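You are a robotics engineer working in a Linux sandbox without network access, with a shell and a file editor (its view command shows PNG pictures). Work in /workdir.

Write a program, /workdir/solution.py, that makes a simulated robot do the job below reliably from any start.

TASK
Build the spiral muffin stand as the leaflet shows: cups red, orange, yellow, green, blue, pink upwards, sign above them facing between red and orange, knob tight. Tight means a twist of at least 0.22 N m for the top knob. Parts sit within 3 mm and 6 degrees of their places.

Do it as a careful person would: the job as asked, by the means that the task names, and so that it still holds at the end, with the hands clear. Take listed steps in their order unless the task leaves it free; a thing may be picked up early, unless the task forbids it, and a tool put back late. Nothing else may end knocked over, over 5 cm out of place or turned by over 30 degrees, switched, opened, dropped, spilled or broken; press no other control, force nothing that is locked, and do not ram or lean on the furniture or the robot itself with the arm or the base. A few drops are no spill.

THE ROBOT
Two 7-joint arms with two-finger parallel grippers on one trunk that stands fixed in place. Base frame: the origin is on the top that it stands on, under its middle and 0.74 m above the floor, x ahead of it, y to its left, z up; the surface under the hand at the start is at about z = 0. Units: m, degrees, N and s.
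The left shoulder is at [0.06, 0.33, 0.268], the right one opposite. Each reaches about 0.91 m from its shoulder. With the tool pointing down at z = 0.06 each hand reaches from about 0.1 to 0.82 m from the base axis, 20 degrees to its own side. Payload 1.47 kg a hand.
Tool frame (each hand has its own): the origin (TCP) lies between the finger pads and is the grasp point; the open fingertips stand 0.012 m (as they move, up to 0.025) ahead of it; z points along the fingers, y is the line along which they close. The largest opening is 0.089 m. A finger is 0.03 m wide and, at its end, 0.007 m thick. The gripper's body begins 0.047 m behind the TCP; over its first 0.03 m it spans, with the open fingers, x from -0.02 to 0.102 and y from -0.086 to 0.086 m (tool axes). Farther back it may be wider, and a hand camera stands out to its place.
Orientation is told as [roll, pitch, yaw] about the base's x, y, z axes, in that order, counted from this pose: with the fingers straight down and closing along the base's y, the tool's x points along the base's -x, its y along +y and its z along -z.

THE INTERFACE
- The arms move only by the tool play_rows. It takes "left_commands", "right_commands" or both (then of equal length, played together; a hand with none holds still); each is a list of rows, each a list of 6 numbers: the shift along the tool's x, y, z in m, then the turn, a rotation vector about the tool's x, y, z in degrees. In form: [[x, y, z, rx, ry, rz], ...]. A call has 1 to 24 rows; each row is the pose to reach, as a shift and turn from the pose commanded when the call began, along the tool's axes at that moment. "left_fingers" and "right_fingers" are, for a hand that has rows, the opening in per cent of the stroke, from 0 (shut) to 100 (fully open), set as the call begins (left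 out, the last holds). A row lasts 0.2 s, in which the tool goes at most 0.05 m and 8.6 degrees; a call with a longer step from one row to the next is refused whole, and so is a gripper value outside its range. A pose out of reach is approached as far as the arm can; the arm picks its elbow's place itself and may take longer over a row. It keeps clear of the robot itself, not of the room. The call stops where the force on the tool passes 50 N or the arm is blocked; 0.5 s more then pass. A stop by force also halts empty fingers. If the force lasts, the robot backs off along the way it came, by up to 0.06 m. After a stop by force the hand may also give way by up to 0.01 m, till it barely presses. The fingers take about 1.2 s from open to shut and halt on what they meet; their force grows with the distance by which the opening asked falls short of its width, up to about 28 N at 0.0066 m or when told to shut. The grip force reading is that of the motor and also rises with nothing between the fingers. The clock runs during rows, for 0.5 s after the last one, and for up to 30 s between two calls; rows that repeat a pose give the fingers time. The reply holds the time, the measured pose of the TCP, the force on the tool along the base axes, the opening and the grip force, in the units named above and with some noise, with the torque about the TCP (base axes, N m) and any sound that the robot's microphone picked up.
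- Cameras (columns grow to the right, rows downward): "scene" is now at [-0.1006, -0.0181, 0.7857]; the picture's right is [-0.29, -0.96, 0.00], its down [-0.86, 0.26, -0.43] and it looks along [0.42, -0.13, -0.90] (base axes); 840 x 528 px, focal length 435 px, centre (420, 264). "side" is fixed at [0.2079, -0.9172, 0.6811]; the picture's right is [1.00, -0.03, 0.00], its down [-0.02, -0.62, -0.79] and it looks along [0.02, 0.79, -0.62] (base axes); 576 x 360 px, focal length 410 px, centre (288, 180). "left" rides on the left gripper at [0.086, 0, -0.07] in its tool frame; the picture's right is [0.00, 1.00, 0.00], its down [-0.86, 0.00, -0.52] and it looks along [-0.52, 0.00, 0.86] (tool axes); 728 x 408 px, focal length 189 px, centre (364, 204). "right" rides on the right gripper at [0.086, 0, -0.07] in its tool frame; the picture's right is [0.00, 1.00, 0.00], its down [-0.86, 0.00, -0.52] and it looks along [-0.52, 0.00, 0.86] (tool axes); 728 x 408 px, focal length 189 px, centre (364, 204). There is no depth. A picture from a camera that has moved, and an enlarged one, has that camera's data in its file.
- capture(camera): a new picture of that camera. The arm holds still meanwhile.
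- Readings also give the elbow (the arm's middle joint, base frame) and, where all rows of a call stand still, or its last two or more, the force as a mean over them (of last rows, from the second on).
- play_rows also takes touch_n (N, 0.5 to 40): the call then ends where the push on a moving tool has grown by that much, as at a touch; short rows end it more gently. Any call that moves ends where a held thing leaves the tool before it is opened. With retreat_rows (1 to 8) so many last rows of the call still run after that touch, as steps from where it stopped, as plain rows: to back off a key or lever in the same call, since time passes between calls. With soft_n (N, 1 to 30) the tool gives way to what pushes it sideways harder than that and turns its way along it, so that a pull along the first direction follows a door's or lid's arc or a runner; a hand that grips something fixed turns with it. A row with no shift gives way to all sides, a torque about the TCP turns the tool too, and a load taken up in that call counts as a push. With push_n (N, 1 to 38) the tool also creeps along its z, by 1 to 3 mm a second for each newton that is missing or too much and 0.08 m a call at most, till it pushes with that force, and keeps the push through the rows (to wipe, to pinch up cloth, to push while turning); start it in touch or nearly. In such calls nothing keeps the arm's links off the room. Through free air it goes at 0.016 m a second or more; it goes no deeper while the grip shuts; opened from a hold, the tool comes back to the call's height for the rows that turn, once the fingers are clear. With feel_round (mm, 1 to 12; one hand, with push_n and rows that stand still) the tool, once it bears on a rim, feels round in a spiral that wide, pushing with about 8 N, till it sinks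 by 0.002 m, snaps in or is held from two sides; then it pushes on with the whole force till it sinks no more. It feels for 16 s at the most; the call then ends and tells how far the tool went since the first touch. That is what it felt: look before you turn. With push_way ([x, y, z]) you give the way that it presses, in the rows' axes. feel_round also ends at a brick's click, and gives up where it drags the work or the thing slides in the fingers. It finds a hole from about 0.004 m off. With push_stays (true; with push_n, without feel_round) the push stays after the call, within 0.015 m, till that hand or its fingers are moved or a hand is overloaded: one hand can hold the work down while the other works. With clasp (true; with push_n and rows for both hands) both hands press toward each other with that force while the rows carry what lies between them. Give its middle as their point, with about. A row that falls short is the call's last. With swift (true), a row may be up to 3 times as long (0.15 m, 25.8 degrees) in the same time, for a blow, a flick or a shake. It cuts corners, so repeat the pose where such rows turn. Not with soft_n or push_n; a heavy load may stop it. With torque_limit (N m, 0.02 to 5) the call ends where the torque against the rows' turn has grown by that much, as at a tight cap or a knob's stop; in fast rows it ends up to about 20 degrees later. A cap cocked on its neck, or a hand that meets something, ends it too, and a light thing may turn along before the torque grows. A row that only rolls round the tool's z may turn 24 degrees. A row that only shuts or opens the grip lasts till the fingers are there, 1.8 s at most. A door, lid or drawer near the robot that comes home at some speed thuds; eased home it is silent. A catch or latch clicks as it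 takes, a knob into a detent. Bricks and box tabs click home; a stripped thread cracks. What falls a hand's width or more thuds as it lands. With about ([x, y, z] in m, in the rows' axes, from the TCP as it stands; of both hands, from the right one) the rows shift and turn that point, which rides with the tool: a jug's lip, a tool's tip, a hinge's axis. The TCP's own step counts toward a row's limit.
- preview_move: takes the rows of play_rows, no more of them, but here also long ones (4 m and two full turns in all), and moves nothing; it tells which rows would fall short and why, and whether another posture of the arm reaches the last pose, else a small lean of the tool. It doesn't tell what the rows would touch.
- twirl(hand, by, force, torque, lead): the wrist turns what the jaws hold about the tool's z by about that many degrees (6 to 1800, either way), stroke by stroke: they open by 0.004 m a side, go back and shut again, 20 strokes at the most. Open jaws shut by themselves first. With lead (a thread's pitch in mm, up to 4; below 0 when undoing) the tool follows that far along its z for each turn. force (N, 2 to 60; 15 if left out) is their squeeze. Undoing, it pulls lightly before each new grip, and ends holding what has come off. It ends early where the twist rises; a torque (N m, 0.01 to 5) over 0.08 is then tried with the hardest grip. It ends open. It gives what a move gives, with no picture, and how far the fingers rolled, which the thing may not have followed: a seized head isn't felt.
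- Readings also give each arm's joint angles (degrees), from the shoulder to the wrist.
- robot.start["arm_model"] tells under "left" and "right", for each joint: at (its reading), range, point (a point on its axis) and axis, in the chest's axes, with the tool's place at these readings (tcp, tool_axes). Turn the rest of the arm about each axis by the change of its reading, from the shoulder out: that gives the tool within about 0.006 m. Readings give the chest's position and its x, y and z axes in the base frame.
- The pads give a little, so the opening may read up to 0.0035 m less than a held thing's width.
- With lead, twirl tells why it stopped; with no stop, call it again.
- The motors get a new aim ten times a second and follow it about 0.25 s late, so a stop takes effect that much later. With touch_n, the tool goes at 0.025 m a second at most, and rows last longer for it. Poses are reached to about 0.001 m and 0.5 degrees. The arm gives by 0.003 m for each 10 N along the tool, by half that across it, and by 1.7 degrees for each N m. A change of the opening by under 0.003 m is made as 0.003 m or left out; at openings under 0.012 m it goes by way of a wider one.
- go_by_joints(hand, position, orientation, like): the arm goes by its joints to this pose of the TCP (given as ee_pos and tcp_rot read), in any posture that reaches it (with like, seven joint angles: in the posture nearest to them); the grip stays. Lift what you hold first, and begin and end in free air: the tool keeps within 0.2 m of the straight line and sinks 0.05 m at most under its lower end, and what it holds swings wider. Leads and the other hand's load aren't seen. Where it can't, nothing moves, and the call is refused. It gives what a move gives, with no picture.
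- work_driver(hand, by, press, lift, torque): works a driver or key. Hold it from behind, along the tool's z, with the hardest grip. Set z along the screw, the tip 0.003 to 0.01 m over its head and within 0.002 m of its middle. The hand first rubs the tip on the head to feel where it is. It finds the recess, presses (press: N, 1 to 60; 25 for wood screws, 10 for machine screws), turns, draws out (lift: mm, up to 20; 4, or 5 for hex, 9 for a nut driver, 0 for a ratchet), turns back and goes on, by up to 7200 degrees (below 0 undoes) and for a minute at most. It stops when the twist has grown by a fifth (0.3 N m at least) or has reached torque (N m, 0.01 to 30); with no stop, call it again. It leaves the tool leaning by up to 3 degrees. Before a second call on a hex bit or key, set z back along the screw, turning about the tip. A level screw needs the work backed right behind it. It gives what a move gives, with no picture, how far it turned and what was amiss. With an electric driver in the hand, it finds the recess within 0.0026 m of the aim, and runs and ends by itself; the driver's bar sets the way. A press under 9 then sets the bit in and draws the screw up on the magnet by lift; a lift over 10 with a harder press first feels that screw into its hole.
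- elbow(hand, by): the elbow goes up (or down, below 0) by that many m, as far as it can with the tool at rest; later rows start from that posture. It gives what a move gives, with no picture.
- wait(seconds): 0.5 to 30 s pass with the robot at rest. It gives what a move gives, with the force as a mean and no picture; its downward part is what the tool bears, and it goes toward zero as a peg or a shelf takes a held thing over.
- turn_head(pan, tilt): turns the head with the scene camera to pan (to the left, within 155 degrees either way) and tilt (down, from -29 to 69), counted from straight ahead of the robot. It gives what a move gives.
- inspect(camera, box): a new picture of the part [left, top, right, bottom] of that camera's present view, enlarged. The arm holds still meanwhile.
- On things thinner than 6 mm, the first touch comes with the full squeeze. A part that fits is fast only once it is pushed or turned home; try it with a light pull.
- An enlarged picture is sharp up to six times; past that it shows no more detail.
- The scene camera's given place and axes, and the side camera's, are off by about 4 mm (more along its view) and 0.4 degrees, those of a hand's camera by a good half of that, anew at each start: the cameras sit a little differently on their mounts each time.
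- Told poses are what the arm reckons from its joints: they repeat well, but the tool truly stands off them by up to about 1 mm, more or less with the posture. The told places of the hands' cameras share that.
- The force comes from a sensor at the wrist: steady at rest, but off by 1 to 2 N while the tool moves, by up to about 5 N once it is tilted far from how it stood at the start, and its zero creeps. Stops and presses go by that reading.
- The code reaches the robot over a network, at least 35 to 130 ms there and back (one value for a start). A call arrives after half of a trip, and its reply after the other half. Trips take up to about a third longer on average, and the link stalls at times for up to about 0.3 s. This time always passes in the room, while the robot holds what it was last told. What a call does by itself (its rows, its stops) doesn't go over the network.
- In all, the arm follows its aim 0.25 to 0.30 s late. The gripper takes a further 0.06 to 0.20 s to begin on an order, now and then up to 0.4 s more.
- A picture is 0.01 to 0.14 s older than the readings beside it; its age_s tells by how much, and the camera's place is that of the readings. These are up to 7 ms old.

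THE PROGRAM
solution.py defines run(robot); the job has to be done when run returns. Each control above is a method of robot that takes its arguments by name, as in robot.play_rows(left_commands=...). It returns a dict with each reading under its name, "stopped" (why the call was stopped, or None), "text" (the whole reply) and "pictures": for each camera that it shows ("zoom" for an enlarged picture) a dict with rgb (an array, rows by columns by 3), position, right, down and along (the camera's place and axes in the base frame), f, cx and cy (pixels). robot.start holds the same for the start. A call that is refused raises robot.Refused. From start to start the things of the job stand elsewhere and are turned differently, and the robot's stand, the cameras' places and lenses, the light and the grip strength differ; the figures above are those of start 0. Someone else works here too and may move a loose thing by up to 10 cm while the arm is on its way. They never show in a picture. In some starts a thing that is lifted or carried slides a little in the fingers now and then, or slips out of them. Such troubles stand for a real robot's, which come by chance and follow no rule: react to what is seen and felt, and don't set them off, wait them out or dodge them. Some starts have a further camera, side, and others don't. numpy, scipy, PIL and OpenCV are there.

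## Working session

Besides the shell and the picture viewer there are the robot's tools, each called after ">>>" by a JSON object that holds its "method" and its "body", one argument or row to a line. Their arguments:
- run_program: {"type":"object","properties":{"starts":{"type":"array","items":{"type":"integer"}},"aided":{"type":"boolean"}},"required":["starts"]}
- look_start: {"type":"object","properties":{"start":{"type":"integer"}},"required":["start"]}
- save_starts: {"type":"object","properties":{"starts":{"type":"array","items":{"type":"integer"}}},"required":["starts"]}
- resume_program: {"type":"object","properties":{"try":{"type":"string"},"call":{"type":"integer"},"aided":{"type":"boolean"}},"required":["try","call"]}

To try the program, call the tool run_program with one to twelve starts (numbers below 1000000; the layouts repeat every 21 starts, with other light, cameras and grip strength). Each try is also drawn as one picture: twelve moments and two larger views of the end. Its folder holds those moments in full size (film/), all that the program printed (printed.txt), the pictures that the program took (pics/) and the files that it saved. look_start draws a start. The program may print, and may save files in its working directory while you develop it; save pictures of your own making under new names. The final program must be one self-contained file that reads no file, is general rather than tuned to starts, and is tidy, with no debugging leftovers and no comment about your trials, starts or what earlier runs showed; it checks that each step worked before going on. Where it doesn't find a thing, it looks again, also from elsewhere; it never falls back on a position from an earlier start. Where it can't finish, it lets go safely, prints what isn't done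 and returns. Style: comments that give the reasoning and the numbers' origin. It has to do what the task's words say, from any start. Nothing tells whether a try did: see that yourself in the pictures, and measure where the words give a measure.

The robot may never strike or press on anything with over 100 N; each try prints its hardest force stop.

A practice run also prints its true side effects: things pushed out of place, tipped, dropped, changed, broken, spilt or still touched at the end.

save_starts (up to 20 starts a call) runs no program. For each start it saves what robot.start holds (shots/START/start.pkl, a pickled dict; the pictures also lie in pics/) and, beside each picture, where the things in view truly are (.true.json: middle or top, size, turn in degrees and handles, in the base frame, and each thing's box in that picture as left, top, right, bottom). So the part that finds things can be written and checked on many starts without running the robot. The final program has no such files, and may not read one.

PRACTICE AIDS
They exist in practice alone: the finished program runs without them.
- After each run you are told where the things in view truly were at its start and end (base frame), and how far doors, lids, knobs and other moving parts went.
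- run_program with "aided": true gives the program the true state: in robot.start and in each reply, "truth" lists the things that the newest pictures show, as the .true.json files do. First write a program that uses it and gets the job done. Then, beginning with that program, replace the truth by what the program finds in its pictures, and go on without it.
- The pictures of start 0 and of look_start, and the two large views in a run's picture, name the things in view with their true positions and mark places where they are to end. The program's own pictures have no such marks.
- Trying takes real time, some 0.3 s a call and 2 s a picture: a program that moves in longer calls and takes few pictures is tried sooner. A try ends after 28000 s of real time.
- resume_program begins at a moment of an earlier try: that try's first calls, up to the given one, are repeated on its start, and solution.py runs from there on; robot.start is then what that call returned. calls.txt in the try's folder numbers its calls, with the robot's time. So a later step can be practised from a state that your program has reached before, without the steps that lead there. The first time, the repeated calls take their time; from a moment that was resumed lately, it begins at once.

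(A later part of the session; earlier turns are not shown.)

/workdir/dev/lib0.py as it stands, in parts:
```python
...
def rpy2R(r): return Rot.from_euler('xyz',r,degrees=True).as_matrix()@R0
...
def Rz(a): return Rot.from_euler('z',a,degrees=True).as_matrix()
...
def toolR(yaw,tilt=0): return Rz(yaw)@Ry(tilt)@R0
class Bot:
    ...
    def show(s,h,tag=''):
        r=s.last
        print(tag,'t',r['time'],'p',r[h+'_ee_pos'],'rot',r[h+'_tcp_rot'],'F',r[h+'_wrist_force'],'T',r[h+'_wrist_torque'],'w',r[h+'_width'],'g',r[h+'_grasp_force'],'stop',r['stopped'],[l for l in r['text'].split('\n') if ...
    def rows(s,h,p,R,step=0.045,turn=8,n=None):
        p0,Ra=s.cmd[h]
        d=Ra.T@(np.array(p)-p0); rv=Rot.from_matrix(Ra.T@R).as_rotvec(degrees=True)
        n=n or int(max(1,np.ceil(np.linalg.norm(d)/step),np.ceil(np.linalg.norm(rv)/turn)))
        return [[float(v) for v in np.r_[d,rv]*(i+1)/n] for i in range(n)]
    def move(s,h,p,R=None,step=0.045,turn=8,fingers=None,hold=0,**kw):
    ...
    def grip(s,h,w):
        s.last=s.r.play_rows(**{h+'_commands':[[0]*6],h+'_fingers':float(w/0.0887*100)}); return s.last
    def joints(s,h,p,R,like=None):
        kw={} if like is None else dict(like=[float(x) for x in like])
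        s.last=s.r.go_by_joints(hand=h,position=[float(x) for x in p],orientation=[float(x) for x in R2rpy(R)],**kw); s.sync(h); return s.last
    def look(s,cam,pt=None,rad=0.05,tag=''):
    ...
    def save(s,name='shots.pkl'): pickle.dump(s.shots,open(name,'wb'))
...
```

View /tmp/a.png

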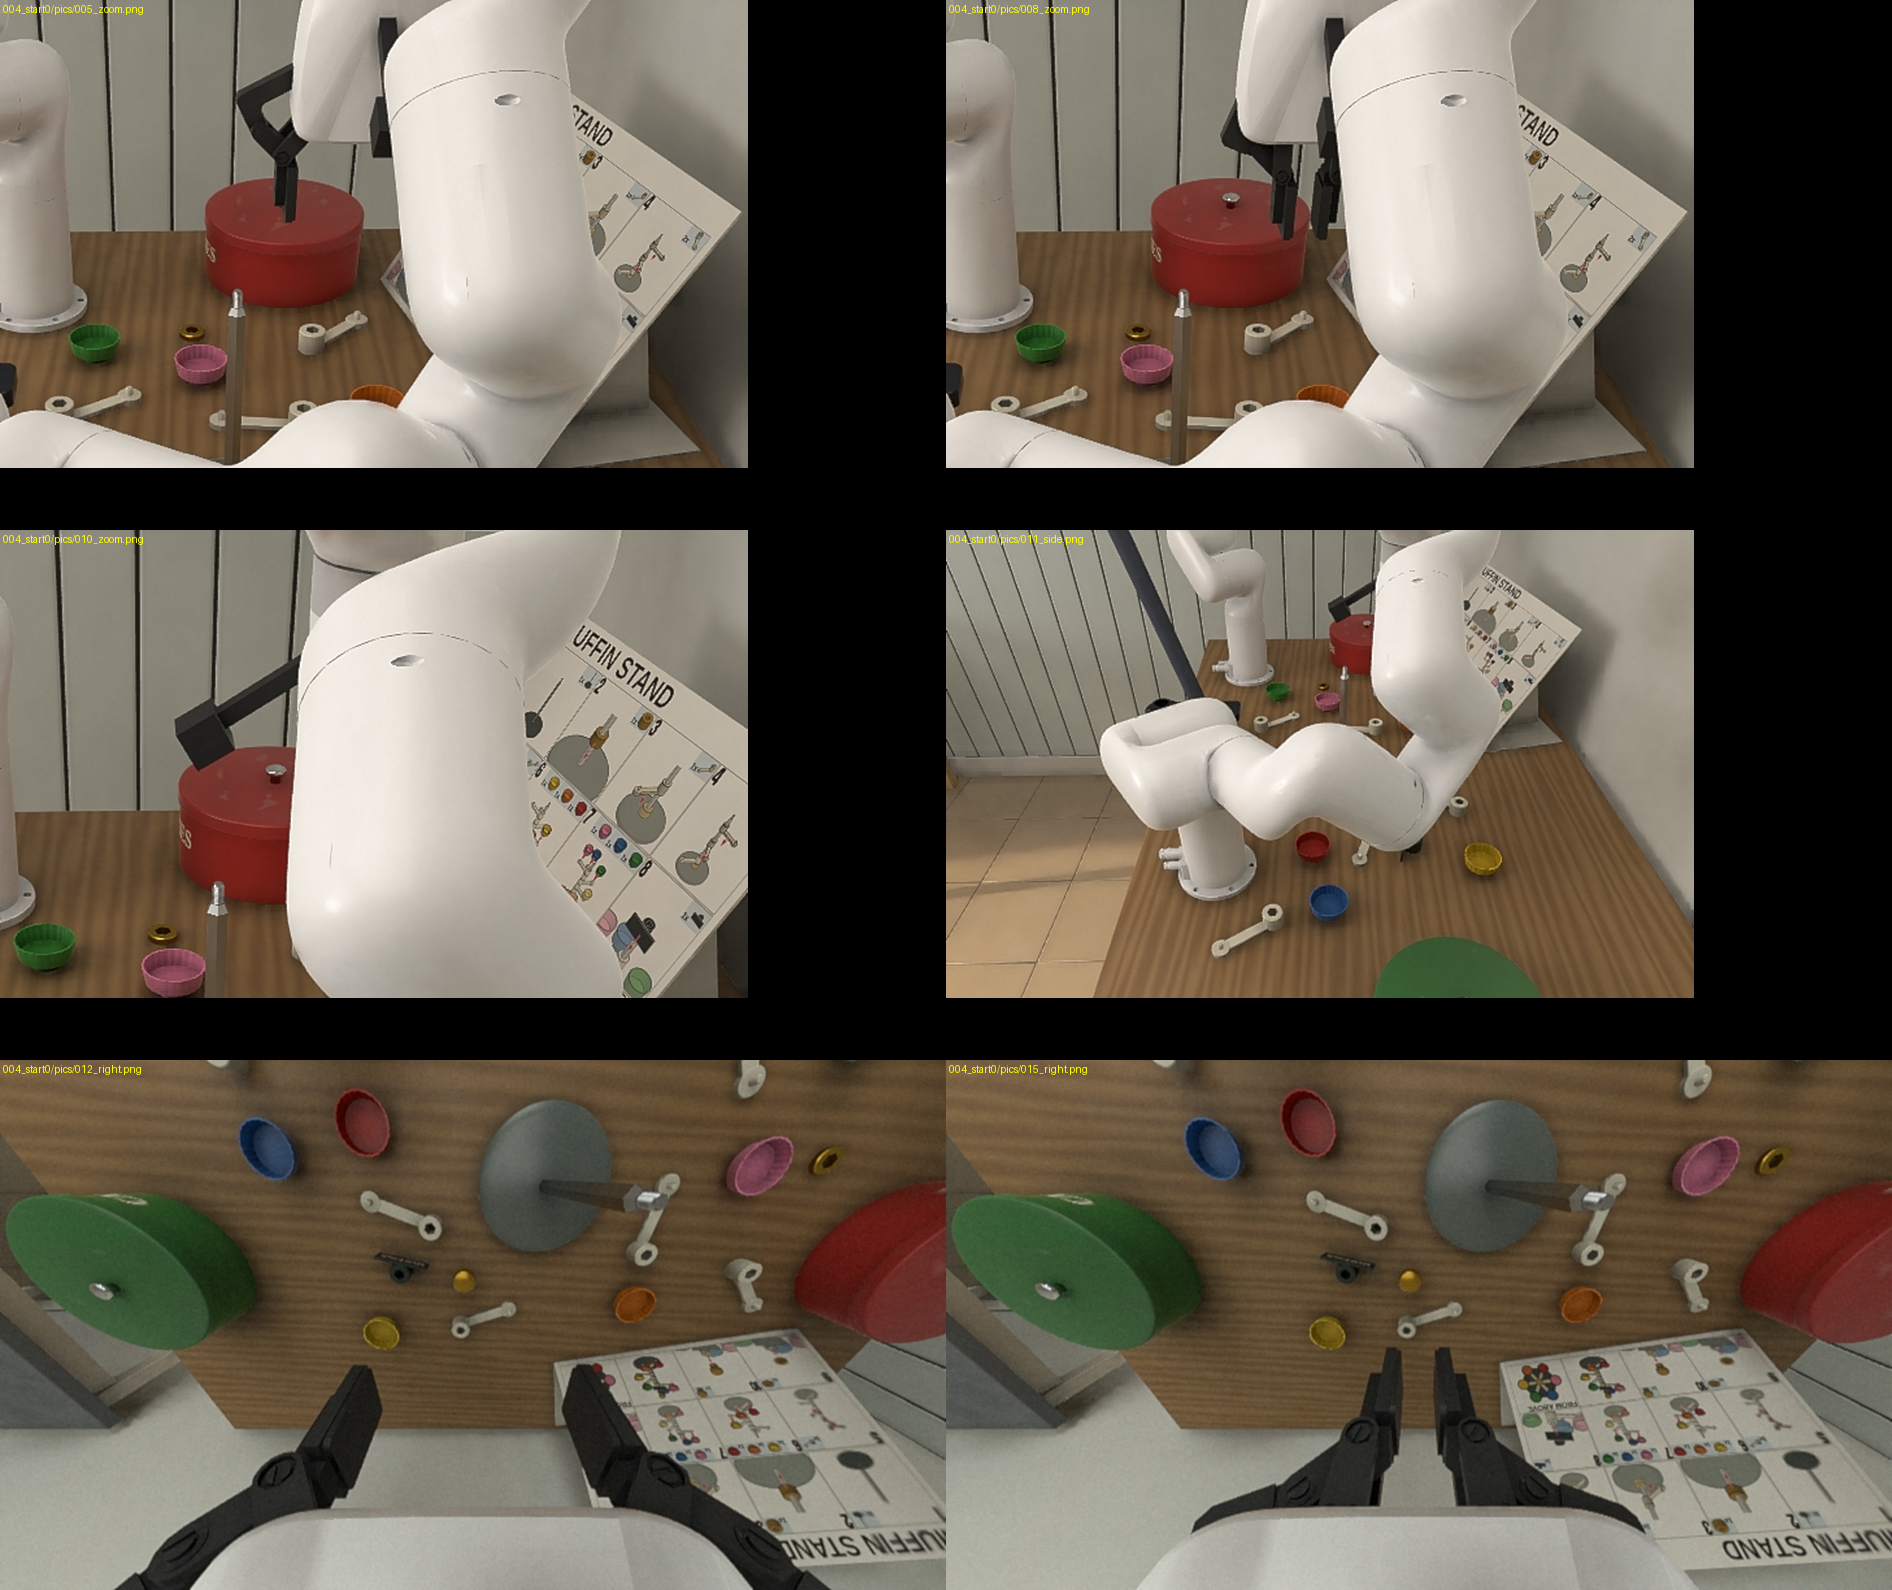

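```bash
cd /workdir; python3 - <<'E'
import pickle
for s in pickle.load(open('runs/004_start0/shots.pkl','rb')):
    st=s['state'];print(st['right_joint angles'],st['right_elbow'],st['right_ee_pos'],st['right_tcp_rot'],st['left_joint angles'])
for i in range(0,20,3):
    d=pickle.load(open(f'shots/{i}/start.pkl','rb'));print(d['left_joint angles'],d['left_ee_pos'],d['right_joint angles'],d['right_ee_pos'],d['right_tcp_rot'])
E
cat runs/004_start0/calls.txt | tr '\n' ';'; ls -la --time-style=full-iso runs/004_start0 | head; pip list 2>/dev/null | head -50
```

```text
[62.2, -33.7, -24.3, 122.6, -13.2, 88.7, -138.2] [0.0218, -0.448, 0.5379] [0.3466, -0.1816, 0.3592] [0.0, 0.0, 0.0] [45.1, -45.9, -35.8, 117.8, -25.4, 101.0, -166.7]
[143.7, -84.6, -36.5, 113.9, -55.2, 134.1, -175.1] [0.3099, -0.4749, 0.338] [0.3498, -0.1798, 0.36] [0.1, 0.2, 89.8] [45.1, -45.9, -35.8, 117.8, -25.3, 101.0, -166.7]
[143.7, -84.6, -36.5, 113.9, -55.2, 134.1, -175.4] [0.3099, -0.4749, 0.338] [0.3498, -0.1798, 0.36] [0.0, 0.1, 90.2] [45.1, -45.9, -35.8, 117.8, -25.4, 101.0, -166.7]
[123.0, -76.9, -47.8, 126.7, -51.5, 113.1, -97.0] [0.2441, -0.5408, 0.3691] [0.35, -0.1799, 0.2997] [-0.2, 0.1, -0.1] [45.1, -45.9, -35.8, 117.8, -25.4, 101.0, -166.7]
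[123.0, -76.9, -47.8, 126.7, -51.5, 113.1, -97.0] [0.2441, -0.5408, 0.3691] [0.35, -0.1799, 0.2997] [-0.2, 0.1, -0.1] [45.1, -45.9, -35.8, 117.8, -25.4, 101.0, -166.7]
[123.0, -76.9, -47.8, 126.7, -51.5, 113.1, -97.0] [0.2441, -0.5408, 0.3691] [0.35, -0.1799, 0.2997] [-0.2, 0.1, -0.1] [45.1, -45.9, -35.8, 117.8, -25.4, 101.0, -166.7]
[123.0, -76.9, -47.8, 126.7, -51.5, 113.1, -97.0] [0.2441, -0.5408, 0.3691] [0.35, -0.1799, 0.2996] [-0.2, 0.1, -0.1] [45.1, -45.9, -35.8, 117.8, -25.4, 101.0, -166.7]
[123.0, -76.9, -47.8, 126.7, -51.5, 113.1, -97.0] [0.2441, -0.5408, 0.3691] [0.35, -0.1799, 0.2996] [-0.2, 0.1, -0.1] [45.1, -45.9, -35.8, 117.8, -25.4, 101.0, -166.7]
[47.9, -14.9, -9.3, 111.5, -2.4, 83.2, -140.9] [0.3814, 0.0883, 0.3538] [62.2, -33.7, -24.3, 122.6, -13.2, 88.7, -138.2] [0.3466, -0.1817, 0.3592] [0.0, 0.0, 0.0]
[-43.8, -18.3, 16.8, 127.7, 5.6, 70.1, 150.2] [0.4104, 0.4919, 0.2705] [39.2, 14.9, 5.2, 91.1, -1.3, 74.0, -135.4] [0.4594, 0.0516, 0.2707] [0.0, 0.1, 0.0]
[56.0, -46.8, -32.4, 130.7, -23.0, 91.2, -148.0] [0.3507, 0.3021, 0.3325] [11.7, 12.6, 24.0, 96.1, -5.3, 72.4, -143.2] [0.5094, -0.0379, 0.2671] [0.0, 0.0, 0.0]
[44.8, 6.1, 5.8, 96.7, -0.6, 77.2, -129.3] [0.3864, -0.0627, 0.3063] [-54.1, -28.6, 15.4, 131.5, 7.5, 76.4, 137.7] [0.3374, -0.5243, 0.297] [0.0, 0.0, 0.0]
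[46.6, -10.2, -19.1, 122.9, -3.6, 66.8, -150.8] [0.4405, 0.1422, 0.2547] [88.6, -41.1, -50.5, 121.6, -30.4, 87.9, -132.7] [0.4096, -0.2152, 0.3173] [0.0, 0.1, 0.1]
[-54.5, -38.5, 33.4, 125.8, 20.1, 87.9, 152.0] [0.3817, 0.3665, 0.3381] [45.2, 5.7, 4.6, 88.6, -0.5, 85.7, -130.2] [0.3878, 0.0532, 0.3597] [0.0, 0.0, 0.0]
[50.8, -32.3, -17.4, 127.7, -9.2, 83.5, -143.0] [0.3464, 0.1821, 0.3326] [55.1, -21.0, -17.9, 124.7, -6.4, 75.4, -140.1] [0.3726, -0.1196, 0.3015] [0.1, 0.0, 0.0]
1 2.2 s play_rows;2 3.5 s turn_head;3 3.6 s capture;4 7.7 s play_rows;5 7.8 s inspect;6 10.6 s play_rows;7 10.7 s inspect;8 14.8 s play_rows;9 14.8 s inspect;10 15.0 s capture;11 15.1 s capture;12 16.9 s play_rows;13 17.0 s capture;14 18.3 s play_rows;15 18.4 s capture;16 20.2 s play_rows;17 20.3 s preview_move;18 20.4 s preview_move;19 20.5 s preview_move;total 7628
drwxr-xr-x 4 agent agent    4096 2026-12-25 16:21:07.265062093 +0000 .
drwxr-xr-x 5 agent agent    4096 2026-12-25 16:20:35.269060924 +0000 ..
-rw-r--r-- 1 agent agent     359 1970-01-01 00:00:00.000000000 +0000 calls.txt
drwxr-xr-x 2 agent agent    4096 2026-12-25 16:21:07.257062093 +0000 film
-rw-r--r-- 1 agent agent 1234671 1970-01-01 00:00:00.000000000 +0000 film.png
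drwxr-xr-x 2 agent agent    4096 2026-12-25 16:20:56.438439443 +0000 pics
-rw-r--r-- 1 agent agent    1658 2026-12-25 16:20:59.165061797 +0000 printed.txt
-rw-r--r-- 1 agent agent 6539860 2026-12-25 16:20:59.181061798 +0000 shots.pkl
-rw-r--r-- 1 agent agent    4729 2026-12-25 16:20:35.277980314 +0000 solution.py
```

```bash
cd /workdir; cat > dev/kin0.py <<'E'
import numpy as np,pickle
def rodr(a,t):
    K=np.array([[0,-a[2],a[1]],[a[2],0,-a[0]],[-a[1],a[0],0]])
    return np.eye(3)+np.sin(t)*K+(1-np.cos(t))*K@K
def fk(m,q):
    R=np.eye(3);t=np.zeros(3);P=[];A=[]
    for i in range(7):
        a=np.array(m['axis'][i]);a/=np.linalg.norm(a);p=np.array(m['point'][i])
        P.append(R@p+t);A.append(R@a)
        Ri=rodr(a,np.radians(q[i]-m['at'][i]))
        t=R@(p-Ri@p)+t;R=R@Ri
    return np.array(P),np.array(A),R@np.array(m['tcp'])+t,R@np.array(m['tool_axes']).T
if __name__=='__main__':
    np.set_printoptions(precision=4,suppress=True)
    for s in(0,3):
        d=pickle.load(open(f'shots/{s}/start.pkl','rb'))
        for h in('left','right'):
            P,A,t,R=fk(d['arm_model'][h],[0,0,0,0,0,0,0]);print(h,np.c_[P,A],t,R,sep='\n')
E
python3 dev/kin0.py
```

```text
left
[[ 0.06    0.33    0.      0.      0.     -1.    ]
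 [ 0.06    0.33    0.      0.0001  1.      0.    ]
 [ 0.06    0.33    0.293  -0.     -0.     -1.    ]
 [ 0.1125  0.33    0.293   0.0001  1.     -0.    ]
 [ 0.035   0.33    0.6354 -0.0001 -0.     -1.    ]
 [ 0.035   0.33    0.6354  0.0001  1.     -0.    ]
 [-0.0411  0.33    0.7324  0.0001 -0.0001 -1.    ]]
[-0.0411  0.33    0.8822]
[[-1.     -0.0001 -0.0001]
 [ 0.0001 -1.      0.0001]
 [-0.0001  0.0001  1.    ]]
right
[[ 0.06   -0.33    0.      0.      0.      1.    ]
 [ 0.06   -0.33    0.     -0.0001  1.      0.    ]
 [ 0.06   -0.33    0.2931  0.0001 -0.      1.    ]
 [ 0.1125 -0.33    0.2931 -0.      1.      0.    ]
 [ 0.035  -0.33    0.6356  0.      0.0001  1.    ]
 [ 0.035  -0.33    0.6356  0.      1.      0.    ]
 [-0.0409 -0.33    0.7325  0.0001  0.      1.    ]]
[-0.0409 -0.33    0.8823]
[[-1.      0.      0.0001]
 [-0.     -1.      0.    ]
 [ 0.0001  0.      1.    ]]
left
[[ 0.06    0.33    0.      0.      0.     -1.    ]
 [ 0.06    0.33    0.     -0.      1.      0.    ]
 [ 0.06    0.33    0.293  -0.     -0.     -1.    ]
 [ 0.1126  0.33    0.2931 -0.      1.      0.    ]
 [ 0.0351  0.33    0.6356  0.     -0.     -1.    ]
 [ 0.0351  0.33    0.6356 -0.      1.      0.    ]
 [-0.0409  0.33    0.7326 -0.      0.     -1.    ]]
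[-0.0409  0.33    0.8824]
[[-1. -0.  0.]
 [ 0. -1. -0.]
 [ 0. -0.  1.]]
right
[[ 0.06   -0.33    0.      0.      0.      1.    ]
 [ 0.06   -0.33    0.     -0.0001  1.      0.    ]
 [ 0.06   -0.33    0.293   0.0001  0.      1.    ]
 [ 0.1125 -0.33    0.293  -0.0001  1.      0.    ]
 [ 0.035  -0.33    0.6355  0.      0.0001  1.    ]
 [ 0.035  -0.33    0.6355 -0.      1.      0.    ]
 [-0.0409 -0.33    0.7325 -0.      0.      1.    ]]
[-0.041  -0.3301  0.8823]
[[-1. -0. -0.]
 [ 0. -1.  0.]
 [-0.  0.  1.]]
```

```bash
cd /workdir; cat > dev/kin1.py <<'E'
def turn_about(axis, angle):
    """Rotation matrices about one unit axis for an array of angles (radians)."""
    x, y, z = axis
    k = np.array([[0, -z, y], [z, 0, -x], [-y, x, 0]])
    angle = np.asarray(angle)[..., None, None]
    return np.eye(3) + np.sin(angle) * k + (1 - np.cos(angle)) * (k @ k)

class Chain:
    def __init__(self, model, chest):
        points, axes = np.array(model['point']) + chest, np.array(model['axis'])
        axes /= np.linalg.norm(axes, axis=1)[:, None]
        tcp, tool = np.array(model['tcp']) + chest, np.array(model['tool_axes']).T
        for i in range(7):
            back = turn_about(axes[i], -np.radians(model['at'][i]))
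            points[i + 1:] = (points[i + 1:] - points[i]) @ back.T + points[i]
            axes[i + 1:] = axes[i + 1:] @ back.T
            tcp, tool = back @ (tcp - points[i]) + points[i], back @ tool
        self.points, self.axes, self.tcp, self.tool = points, np.round(axes), tcp, np.round(tool)
        self.low, self.high = np.radians(model['range']).T
    def frames(self, q):
        q = np.atleast_2d(q)
        n = len(q)
        rot, pos = np.empty((n, 8, 3, 3)), np.empty((n, 8, 3))
        r, p = np.broadcast_to(np.eye(3), (n, 3, 3)), np.broadcast_to(self.points[0], (n, 3))
        for i in range(7):
            if i:
                p = p + r @ (self.points[i] - self.points[i - 1])
            r = r @ turn_about(self.axes[i], q[:, i])
            rot[:, i], pos[:, i] = r, p
        rot[:, 7], pos[:, 7] = r @ self.tool, p + r @ (self.tcp - self.points[6])
        return rot, pos
    def jac(self,q,p,R):
        rot,pos=self.frames(q)
        ax=np.einsum('nijk,ik->nij',rot[:,:7],self.axes)
        J=np.concatenate([np.cross(ax,pos[:,7:]-pos[:,:7]),ax*0.3],2).transpose(0,2,1)
        e=np.c_[p-pos[:,7],0.3*Rot.from_matrix(R@rot[:,7].transpose(0,2,1)).as_rotvec()]
        return J,e
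    def solve(self,q,p,R,free=np.ones(7),it=40):
        q=np.array(np.atleast_2d(q),float)
        for _ in range(it):
            J,e=self.jac(q,p,R); J=J*free
            dq=np.einsum('nji,nj->ni',J,np.linalg.solve(J@J.transpose(0,2,1)+2e-4*np.eye(6),e[...,None])[...,0])
            q+=dq/np.maximum(1,np.abs(dq).max(1,keepdims=True)/0.4)
        return q,np.linalg.norm(self.jac(q,p,R)[1],axis=1)
    def simple(self,p,R,q3=0):
        d=np.array(p)-self.points[0]; s=self.axes[0][2]
        q=np.radians([s*np.degrees(np.arctan2(d[1],d[0]))-q3,0,q3,110,0,70,0])
        Q=np.tile(q,(3,1));Q[:,6]=[-2,0,2]
        Q,e=self.solve(Q,np.array(p),R,np.array([1,1,0,1,1,1,1.]))
        Q=(Q+np.pi)%(2*np.pi)-np.pi
        ok=(e<1e-3)&(Q>self.low).all(1)&(Q<self.high).all(1)
        return np.degrees(Q[ok][0]) if ok.any() else None
E
cat > dev/e2.py <<'E'
def run(robot):
    b=Bot(robot)
    C={h:Chain(robot.start['arm_model'][h],np.array(robot.start['chest position'])) for h in('left','right')}
    def go(h,p,yaw,tilt=0,q3=0):
        q=C[h].simple(p,toolR(yaw,tilt),q3)
        t0=b.last['time']
        try: b.joints(h,p,toolR(yaw,tilt),q)
        except robot.Refused as e: print('refused',e)
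        print(h,p,yaw,tilt,None if q is None else np.round(q,1),b.last[h+'_joint angles'],round(b.last['time']-t0,1),b.last[h+'_ee_pos'],b.last[h+'_tcp_rot'])
    b.last=robot.turn_head(pan=0,tilt=50)
    go('left',[0.36,0.22,0.30],180)
    go('right',[0.42,-0.36,0.2],180)
    b.look('scene');b.look('side');b.look('side',[0.42,-0.36,0.29],0.15,'g')
    b.grip('right',0.016)
    go('right',[0.42,-0.36,0.2],90)
    b.look('side',[0.42,-0.36,0.29],0.15,'g')
    b.grip('right',0.0887)
    b.look('side',[0.42,-0.36,0.29],0.15,'g')
    go('right',[0.42,-0.2,0.36],180)
    go('right',[0.42,0.05,0.36],90,-50)
    b.look('scene');b.look('side');b.look('scene',[0.42,0.05-0.06,0.42],0.15,'g')
    go('right',[0.42,-0.15,0.3],180)
    b.look('scene');b.look('side');b.look('left');b.look('right')
    # how does play_rows share motion among the joints?
    h='right'
    for p,yaw,tilt in(([0.42,-0.15,0.12],180,0),([0.3,-0.3,0.12],120,0),([0.3,-0.3,0.3],120,20),([0.42,-0.15,0.3],180,0)):
        q=np.radians(b.last[h+'_joint angles']);p0,Ra=b.cmd[h]
        for r in b.rows(h,p,toolR(yaw,tilt),n=20):
            q,e=C[h].solve(q,p0+Ra@r[:3],Ra@Rot.from_rotvec(r[3:],degrees=True).as_matrix(),it=5)
        b.move(h,p,toolR(yaw,tilt));print(np.round(np.degrees(q[0]),1),b.last[h+'_joint angles']);b.show(h)
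    b.save()
E
cat dev/lib0.py dev/kin1.py dev/e2.py > solution.py
```

```text
(no output)
```

>>> {"method": "run_program", "body": {
  "starts": [18],
  "aided": true
}}

```text
start 18: the program ran to its end; ended at 31 s after 25 calls; force stops 0; side effects: none; picture: runs/005_start18/film.png
truly, at the start (base frame, m): stand foot middle [0.29, 0.0, 0.122], turned -90.0 degrees; thick collar middle [0.129, -0.071, 0.009], turned 46.0 degrees; stand arm middle [0.127, 0.217, 0.013], turned 48.0 degrees; red muffin cup middle [0.314, -0.347, 0.014], turned -93.0 degrees; stand arm middle [0.238, 0.173, 0.013], turned 71.0 degrees; orange muffin cup middle [0.413, 0.309, 0.014], turned 91.0 degrees; stand arm middle [0.344, 0.167, 0.013], turned 110.0 degrees; yellow muffin cup middle [0.485, -0.271, 0.014], turned -80.0 degrees; stand arm middle [0.101, 0.028, 0.013], turned 76.0 degrees; green muffin cup middle [0.196, 0.32, 0.014], turned -93.0 degrees; stand arm middle [0.471, -0.052, 0.013], turned -179.0 degrees; blue muffin cup middle [0.159, -0.232, 0.014], turned -96.0 degrees; stand arm middle [0.249, -0.167, 0.013], turned -77.0 degrees; pink muffin cup middle [0.327, 0.334, 0.014], turned -84.0 degrees; name sign middle [0.409, -0.177, 0.013], turned -86.0 degrees; thin collar middle [0.17, 0.032, 0.004], turned -159.0 degrees
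truly, at the end (base frame, m): stand foot middle [0.29, 0.0, 0.122], turned -90.0 degrees; thick collar middle [0.129, -0.071, 0.009], turned 46.0 degrees; stand arm middle [0.127, 0.217, 0.013], turned 48.0 degrees; red muffin cup middle [0.314, -0.347, 0.014], turned -93.0 degrees; stand arm middle [0.238, 0.173, 0.013], turned 71.0 degrees; orange muffin cup middle [0.413, 0.309, 0.014], turned 91.0 degrees; stand arm middle [0.344, 0.167, 0.013], turned 110.0 degrees; yellow muffin cup middle [0.485, -0.271, 0.014], turned -80.0 degrees; stand arm middle [0.101, 0.028, 0.013], turned 76.0 degrees; green muffin cup middle [0.196, 0.32, 0.014], turned -93.0 degrees; stand arm middle [0.471, -0.052, 0.013], turned -179.0 degrees; blue muffin cup middle [0.159, -0.232, 0.014], turned -96.0 degrees; stand arm middle [0.249, -0.167, 0.013], turned -77.0 degrees; pink muffin cup middle [0.327, 0.334, 0.014], turned -84.0 degrees; name sign middle [0.409, -0.177, 0.013], turned -86.0 degrees; thin collar middle [0.17, 0.032, 0.004], turned -159.0 degrees
left [0.36, 0.22, 0.3] 180 0 [ 20.1 -31.4   0.  133.9   0.   77.4  20.1] [19.5, -31.3, 0.5, 133.9, 0.3, 77.5, 19.8] 4.0 [0.3602, 0.22, 0.2996] [0.0, -0.1, -180.0]
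right [0.42, -0.36, 0.2] 180 0 [ -4.7 -19.2   0.  141.1   0.   58.1  -4.7] [-3.5, -19.0, -1.2, 140.8, -0.5, 58.4, -4.2] 3.5 [0.4205, -0.3602, 0.2006] [0.0, -0.2, 179.9]
right [0.42, -0.36, 0.2] 90 0 [ -4.7 -19.1   0.  141.1   0.   58.1  85.3] [-6.8, -19.1, 1.8, 141.0, 0.9, 58.1, 84.6] 2.6 [0.4202, -0.3599, 0.2002] [0.0, -0.1, 89.9]
right [0.42, -0.2, 0.36] 180 0 [ 19.9 -18.2   0.  113.8   0.   84.4  19.9] [20.4, -18.4, -0.5, 114.0, -0.1, 84.1, 19.7] 2.2 [0.42, -0.1998, 0.3603] [-0.1, 0.3, -179.7]
right [0.42, 0.05, 0.36] 90 -50 [ 33.4 -11.5   0.  122.6  55.   51.3  94. ] [29.7, -11.4, 3.5, 122.4, 55.5, 51.8, 94.1] 2.3 [0.4201, 0.0504, 0.3596] [0.3, -49.8, 89.6]
right [0.42, -0.15, 0.3] 180 0 [ 26.6 -14.8   0.  120.5   0.   74.3  26.6] [26.0, -14.8, 0.5, 120.5, 0.1, 74.4, 26.4] 2.4 [0.4197, -0.1503, 0.3] [0.0, 0.0, 180.0]
[ 26.   -3.3   0.6 140.1   0.   43.1  26.6] [25.2, -3.1, 1.5, 139.9, 0.0, 43.4, 26.7]
 t 24.5 p [0.4203, -0.1493, 0.1202] rot [0.1, -0.1, 179.9] F [0.2, -0.1, 0.2] T [0.02, 0.02, 0.0] w 0.0888 g 0.0 stop None []
[  7.8 -39.6  -0.7 169.6  -0.6  50.1  67.6] [8.8, -39.9, -1.8, 169.8, -1.4, 49.8, 68.4]
 t 26.8 p [0.3, -0.2993, 0.1196] rot [-0.3, 0.0, 119.8] F [0.3, -0.1, 0.2] T [0.02, 0.05, 0.0] w 0.0888 g 0.1 stop None []
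[  7.8 -54.6  12.3 149.   -9.5  79.9  76.7] [7.9, -54.6, 12.2, 149.1, -9.6, 79.9, 76.6]
 t 28.2 p [0.3, -0.2999, 0.2996] rot [0.1, 20.0, 120.2] F [0.6, -0.2, 0.4] T [0.04, 0.08, -0.02] w 0.0888 g 0.0 stop None []
[ 24.8 -14.8   1.6 120.5   0.4  74.3  26.2] [24.0, -14.7, 2.4, 120.4, 0.4, 74.3, 26.1]
 t 30.5 p [0.4204, -0.1501, 0.2997] rot [0.2, 0.1, -180.0] F [0.3, -0.2, 0.2] T [0.02, 0.04, 0.0] w 0.0888 g 0.1 stop None []
```

```bash
cd /workdir; cat > dev/ov.py <<'E'
import sys,pickle,cv2,numpy as np
exec(open('dev/lib0.py').read());exec(open('dev/kin1.py').read())
def proj(c,X):
    d=np.asarray(X)-c['position'];z=d@c['along']
    return np.stack([c['cx']+c['f']*(d@c['right'])/z,c['cy']+c['f']*(d@c['down'])/z],-1),z
exec(open('dev/caps.py').read())
def overlay(pic,st,C,scale=1):
    im=cv2.resize(pic['rgb'][...,::-1].copy(),None,fx=scale,fy=scale,interpolation=cv2.INTER_CUBIC)
    M=np.zeros(im.shape[:2],np.uint8)
    def ball(x,r,M):
        d=x-pic['position'];D=np.linalg.norm(d)
        if d@pic['along']<r*1.5:return
        u=np.cross(d,[.1,.2,1]);u/=np.linalg.norm(u);v=np.cross(d/D,u);a=np.linspace(0,6.28,24)[:,None]
        uv,z=proj(pic,x+(u*np.cos(a)+v*np.sin(a))*r/np.sqrt(1-(r/D)**2))
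        if (z>0.01).all():cv2.fillPoly(M,[np.round(uv*scale).astype(np.int32)],255)
    for h in('left','right'):
        rot,pos=C[h].frames(np.radians(st[h+'_joint angles']));mir=np.array([1,1 if h=='right' else -1,1])
        for link in range(-1,8):
          M[:]=0
          for l,a,b,r in CAPS:
            if l!=link:continue
            for t in np.linspace(0,1,8):
                x=(np.array(a)*(1-t)+np.array(b)*t)*mir
                ball(pos[0,max(l,0)]+(rot[0,l]@x if l>=0 else x),r,M)
          cs,_=cv2.findContours(M,cv2.RETR_LIST,cv2.CHAIN_APPROX_NONE);cv2.drawContours(im,cs,-1,[(0,0,255),(0,200,0),(255,0,0)][link%3],1)
    M[:]=0
    for a,b,r in TRUNK:
        for t in np.linspace(0,1,30):ball(np.array(a)*(1-t)+np.array(b)*t,r,M)
    cs,_=cv2.findContours(M,cv2.RETR_LIST,cv2.CHAIN_APPROX_NONE);cv2.drawContours(im,cs,-1,(0,255,255),1)
    return im
d=pickle.load(open('shots/18/start.pkl','rb'))
C={h:Chain(d['arm_model'][h],np.array(d['chest position'])) for h in('left','right')}
if __name__=='__main__':
    S=pickle.load(open('runs/005_start18/shots.pkl','rb'))
    ims=[]
    for i in map(int,sys.argv[1:]):
        s=S[i];ims.append(cv2.resize(overlay(s['pic'],s['state'],C,840/s['pic']['rgb'].shape[1]),(840,528)))
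    while len(ims)%2:ims.append(ims[0]*0)
    cv2.imwrite('/tmp/a.png',np.vstack([np.hstack(ims[i:i+2]) for i in range(0,len(ims),2)]))
E
cat > dev/caps.py <<'E'
CAPS=[(-1,(0,0,-.268),(0,0,-.11),.05),
(0,(0,0,-.11),(0,0,0),.05),(0,(0,0,0),(0,.07,0),.05),
(1,(0,.075,0),(0,.075,.1),.048),(1,(0,.075,.1),(0,0,.14),.048),(1,(0,0,.14),(0,0,.2),.048),
(2,(0,0,-.09),(0.0525,0,0),.048),(2,(0.0525,0,0),(0.0525,-.06,0),.046),
(3,(0,-.065,0),(-.05,-.065,.08),.044),(3,(-.05,-.065,.08),(-.0775,0,.12),.044),(3,(-.0775,0,.12),(-.0775,0,.18),.044),
(4,(0,0,-.16),(0,0,-.11),.042),(4,(0,0,-.11),(0,.04,-.05),.04),(4,(0,.04,-.05),(0,.04,0),.04),
(5,(0,0,0),(-.076,0,0),.042),(5,(-.076,0,0),(-.076,0,.09),.04),
(7,(0,0,-.15),(0,0,-.11),.04),(7,(0,-.025,-.1),(0,.025,-.1),.03),(7,(0,-.03,-.067),(0,.03,-.067),.022),(7,(.086,0,-.07),(.09,0,-.08),.018),(7,(.09,0,-.08),(.03,0,-.13),.01),
(7,(0,.048,.008),(0,.048,-.03),.004),(7,(0,-.048,.008),(0,-.048,-.03),.004)]
TRUNK=[((0,0,0),(0,0,.26),.04),((0,0,.26),(-.14,0,.75),.025)]
E
python3 dev/ov.py 0 1 2 3 4 7
```

```text
(no output)
```

View /tmp/a.png

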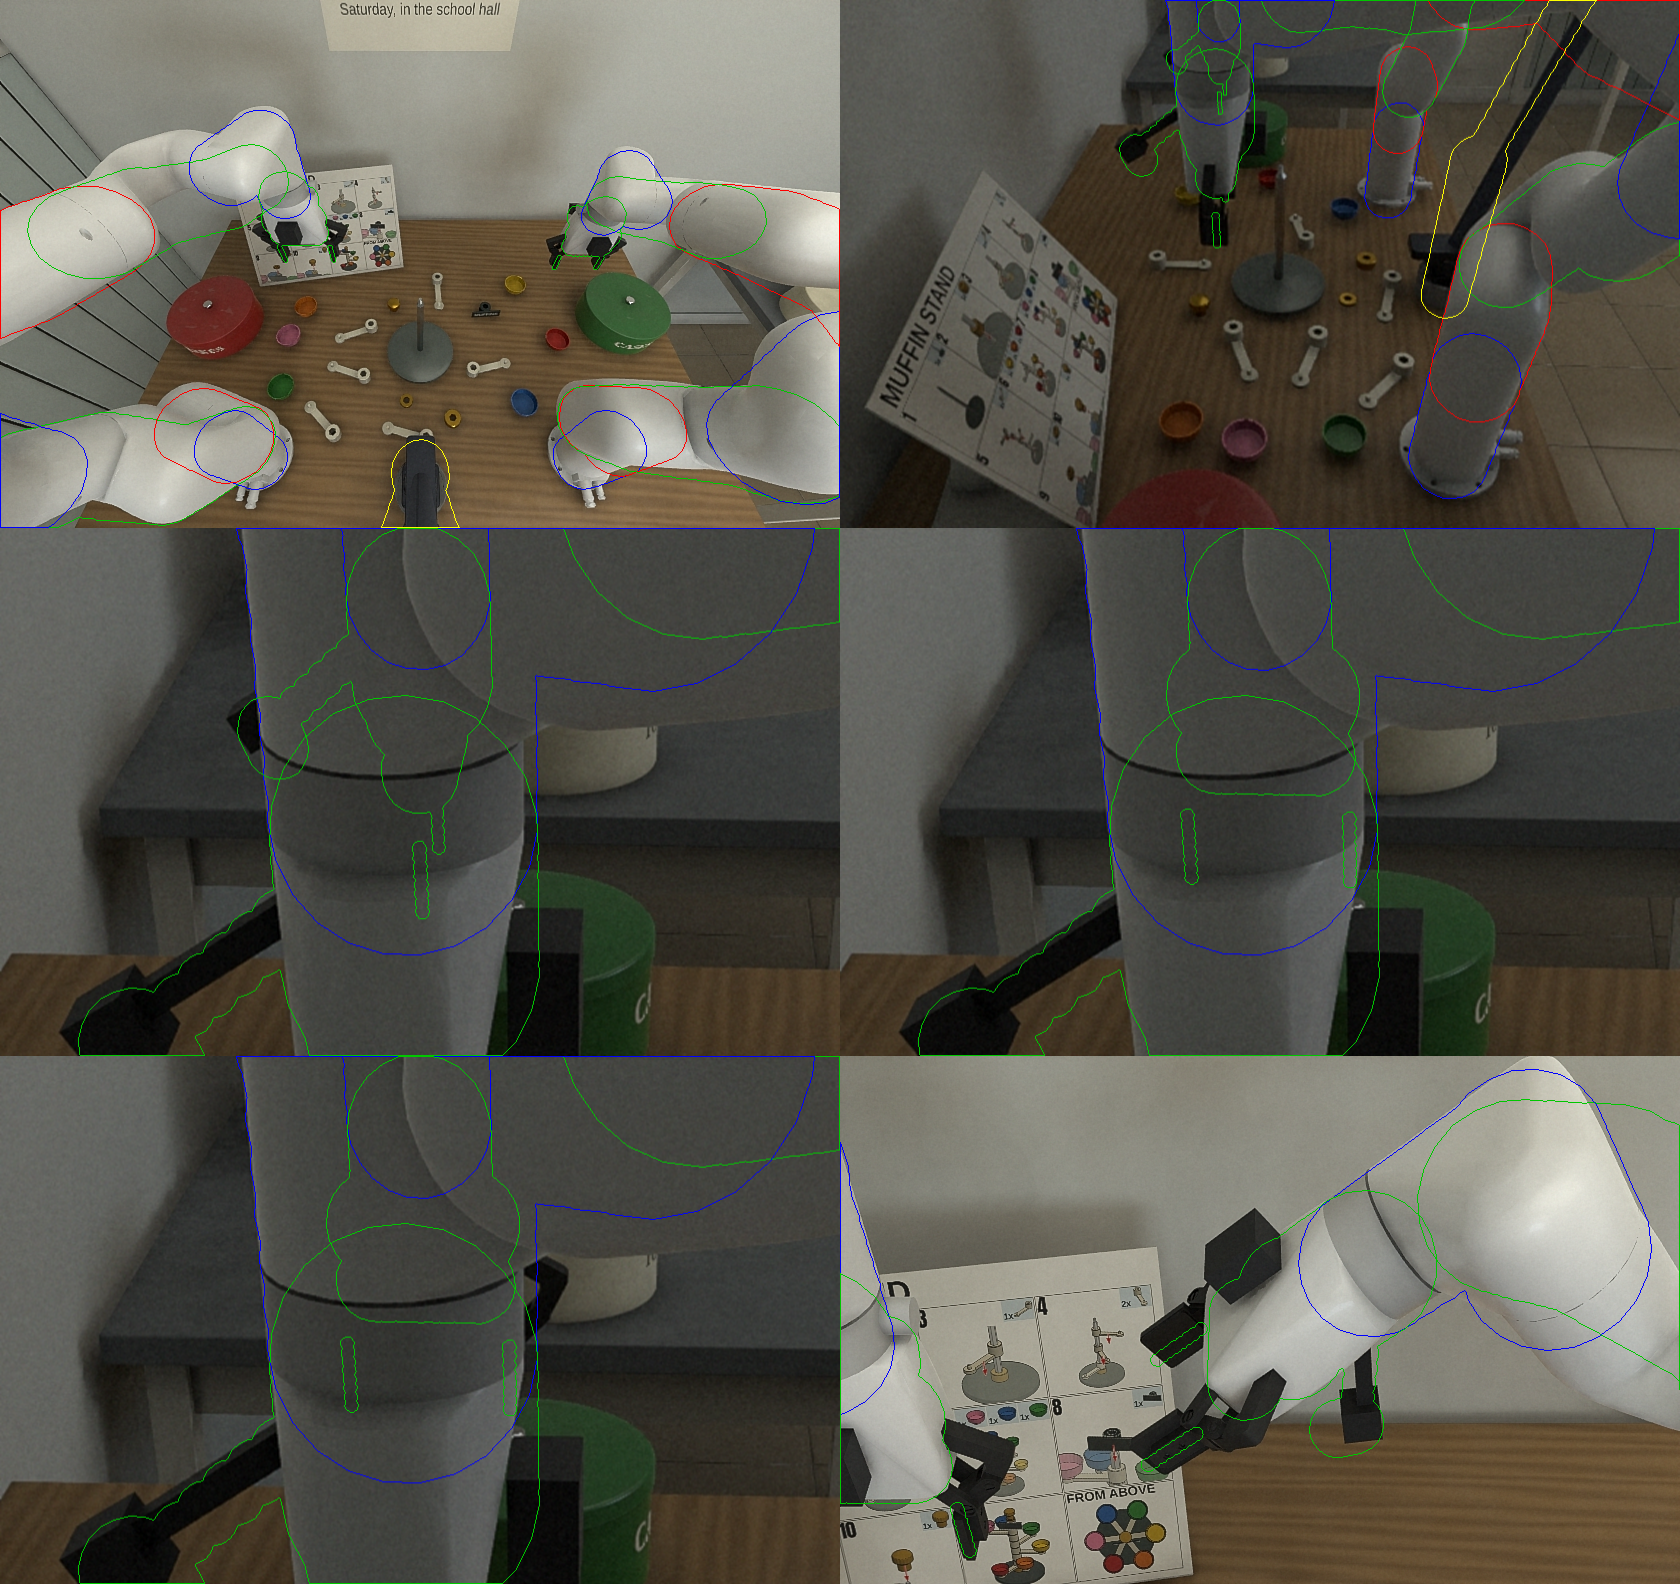

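```bash
cd /workdir; cat > dev/e3.py <<'E'
def run(robot):
    b=Bot(robot)
    C={h:Chain(robot.start['arm_model'][h],np.array(robot.start['chest position'])) for h in('left','right')}
    def go(h,p,R,q3=0):
        q=C[h].simple(p,R,q3)
        try: b.joints(h,p,R,q)
        except robot.Refused as e: print('refused',e)
        print(h,p,None if q is None else np.round(q,1),b.last[h+'_joint angles'])
    b.last=robot.turn_head(pan=0,tilt=35)
    go('left',[0.36,0.42,0.30],toolR(180))
    c=b.look('scene')
    p=np.array([0.42,0.07,0.42]); v=p+[0,-.07,0]-c['position']; v/=np.linalg.norm(v)
    z=np.array([0,1.,0]);z-=v*(v@z);z/=np.linalg.norm(z)
    R=np.c_[np.cross(v,z),v,z]
    for a,w in((0,0.016),(90,0.016),(90,0.0887),(90,0.055),(180,0.0887)):
        go('right',p,R@Rz(a)); b.grip('right',w)
        b.look('scene',p-z*.08,0.11,'g')
    b.look('scene')
    b.last=robot.turn_head(pan=-35,tilt=40)
    go('right',[0.5,-0.1,0.25],toolR(200))
    b.look('scene');b.look('side')
    go('right',[0.35,-0.5,0.25],toolR(180))
    go('left',[0.36,0.12,0.3],toolR(90,-65))
    b.look('left');b.look('scene');b.look('side')
    b.save()
E
cat dev/lib0.py dev/kin1.py dev/e3.py > solution.py
```

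```text
(no output)
```

>>> {"method": "run_program", "body": {
  "starts": [18],
  "aided": true
}}

```text
start 18: the program ran to its end; ended at 32 s after 28 calls; force stops 0; side effects: none; picture: runs/006_start18/film.png
truly, at the start (base frame, m): stand foot middle [0.29, 0.0, 0.122], turned -90.0 degrees; thick collar middle [0.129, -0.071, 0.009], turned 46.0 degrees; stand arm middle [0.127, 0.217, 0.013], turned 48.0 degrees; red muffin cup middle [0.314, -0.347, 0.014], turned -93.0 degrees; stand arm middle [0.238, 0.173, 0.013], turned 71.0 degrees; orange muffin cup middle [0.413, 0.309, 0.014], turned 91.0 degrees; stand arm middle [0.344, 0.167, 0.013], turned 110.0 degrees; yellow muffin cup middle [0.485, -0.271, 0.014], turned -80.0 degrees; stand arm middle [0.101, 0.028, 0.013], turned 76.0 degrees; green muffin cup middle [0.196, 0.32, 0.014], turned -93.0 degrees; stand arm middle [0.471, -0.052, 0.013], turned -179.0 degrees; blue muffin cup middle [0.159, -0.232, 0.014], turned -96.0 degrees; stand arm middle [0.249, -0.167, 0.013], turned -77.0 degrees; pink muffin cup middle [0.327, 0.334, 0.014], turned -84.0 degrees; name sign middle [0.409, -0.177, 0.013], turned -86.0 degrees; thin collar middle [0.17, 0.032, 0.004], turned -159.0 degrees
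truly, at the end (base frame, m): stand foot middle [0.29, 0.0, 0.122], turned -90.0 degrees; thick collar middle [0.129, -0.071, 0.009], turned 46.0 degrees; stand arm middle [0.127, 0.217, 0.013], turned 48.0 degrees; red muffin cup middle [0.314, -0.347, 0.014], turned -93.0 degrees; stand arm middle [0.238, 0.173, 0.013], turned 71.0 degrees; orange muffin cup middle [0.413, 0.309, 0.014], turned 91.0 degrees; stand arm middle [0.344, 0.167, 0.013], turned 110.0 degrees; yellow muffin cup middle [0.485, -0.271, 0.014], turned -80.0 degrees; stand arm middle [0.101, 0.028, 0.013], turned 76.0 degrees; green muffin cup middle [0.196, 0.32, 0.014], turned -93.0 degrees; stand arm middle [0.471, -0.052, 0.013], turned -179.0 degrees; blue muffin cup middle [0.159, -0.232, 0.014], turned -96.0 degrees; stand arm middle [0.249, -0.167, 0.013], turned -77.0 degrees; pink muffin cup middle [0.327, 0.334, 0.014], turned -84.0 degrees; name sign middle [0.409, -0.177, 0.013], turned -86.0 degrees; thin collar middle [0.17, 0.032, 0.004], turned -159.0 degrees
left [0.36, 0.42, 0.3] [-16.7 -32.7   0.  134.8   0.   77.8 -16.7] [-16.1, -32.7, -0.3, 134.9, -0.4, 77.8, -16.2]
right [0.42 0.07 0.42] [ 27.4 -10.5   0.  130.5 104.5  66.5 -83.5] [28.8, -10.5, -1.3, 130.6, 104.5, 66.3, -83.5]
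right [0.42 0.07 0.42] [ 27.4 -10.5   0.  130.5 104.5  66.5   6.5] [29.7, -10.4, -2.2, 130.4, 104.2, 66.2, 6.4]
right [0.42 0.07 0.42] [ 27.4 -10.5   0.  130.5 104.5  66.5   6.5] [29.7, -10.4, -2.2, 130.4, 104.2, 66.2, 6.4]
right [0.42 0.07 0.42] [ 27.4 -10.5   0.  130.5 104.5  66.5   6.5] [29.7, -10.4, -2.2, 130.4, 104.2, 66.2, 6.4]
right [0.42 0.07 0.42] [ 27.4 -10.5   0.  130.5 104.5  66.5  96.5] [30.7, -10.4, -3.1, 130.4, 104.2, 66.2, 96.4]
right [0.5, -0.1, 0.25] [ 27.6   4.3   0.  108.2   0.   67.5   7.6] [27.7, 4.3, -0.2, 108.2, 0.1, 67.5, 7.4]
right [0.35, -0.5, 0.25] [-30.4 -27.1   0.  139.    0.   68.  -30.4] [-29.2, -27.2, -1.0, 139.1, -0.5, 67.9, -30.0]
left [0.36, 0.12, 0.3] [ 57.8  17.3   0.   97.1 -34.5 121.5 -34.7] [58.7, 17.1, -1.0, 97.3, -34.5, 121.3, -34.8]
```

```bash
cd /workdir; cat > dev/ov2.py <<'E'
exec(open('dev/ov.py').read().split("if __name__")[0])
S=pickle.load(open('runs/006_start18/shots.pkl','rb'))
ims=[]
for i,ax in((1,0),(2,1),(3,1),(5,0)):
    s=S[i];pic=s['pic'];st=s['state'];p=np.array(st['right_ee_pos']);R=rpy2R(st['right_tcp_rot'])
    zz,xx=np.meshgrid(np.arange(-.22,.04,.0003),np.arange(-.10,.12,.0003))
    X=p+zz[...,None]*R[:,2]+xx[...,None]*R[:,ax]
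    uv,_=proj(pic,X);im=cv2.remap(pic['rgb'][...,::-1],*uv.astype('f4').transpose(2,0,1),cv2.INTER_CUBIC)
    im=(255*(im/255)**.6).astype('u1')
    for z in range(-22,5,2):
        u=int((z/100+.22)/.0003);cv2.line(im,(u,0),(u,999),(0,0,255) if z==0 else(0,200,200),1);cv2.putText(im,str(z),(u+2,12),0,.45,(0,0,255))
    for x in range(-10,13,2):
        u=int((x/100+.10)/.0003);cv2.line(im,(0,u),(999,u),(0,0,255) if x==0 else(0,200,200),1);cv2.putText(im,'xy'[ax]+str(x),(2,u-2),0,.45,(0,0,255))
    ims.append(im)
cv2.imwrite('/tmp/a.png',np.vstack([np.hstack(ims[i:i+2]) for i in range(0,len(ims),2)]))
E
python3 dev/ov2.py
```

```text
(no output)
```

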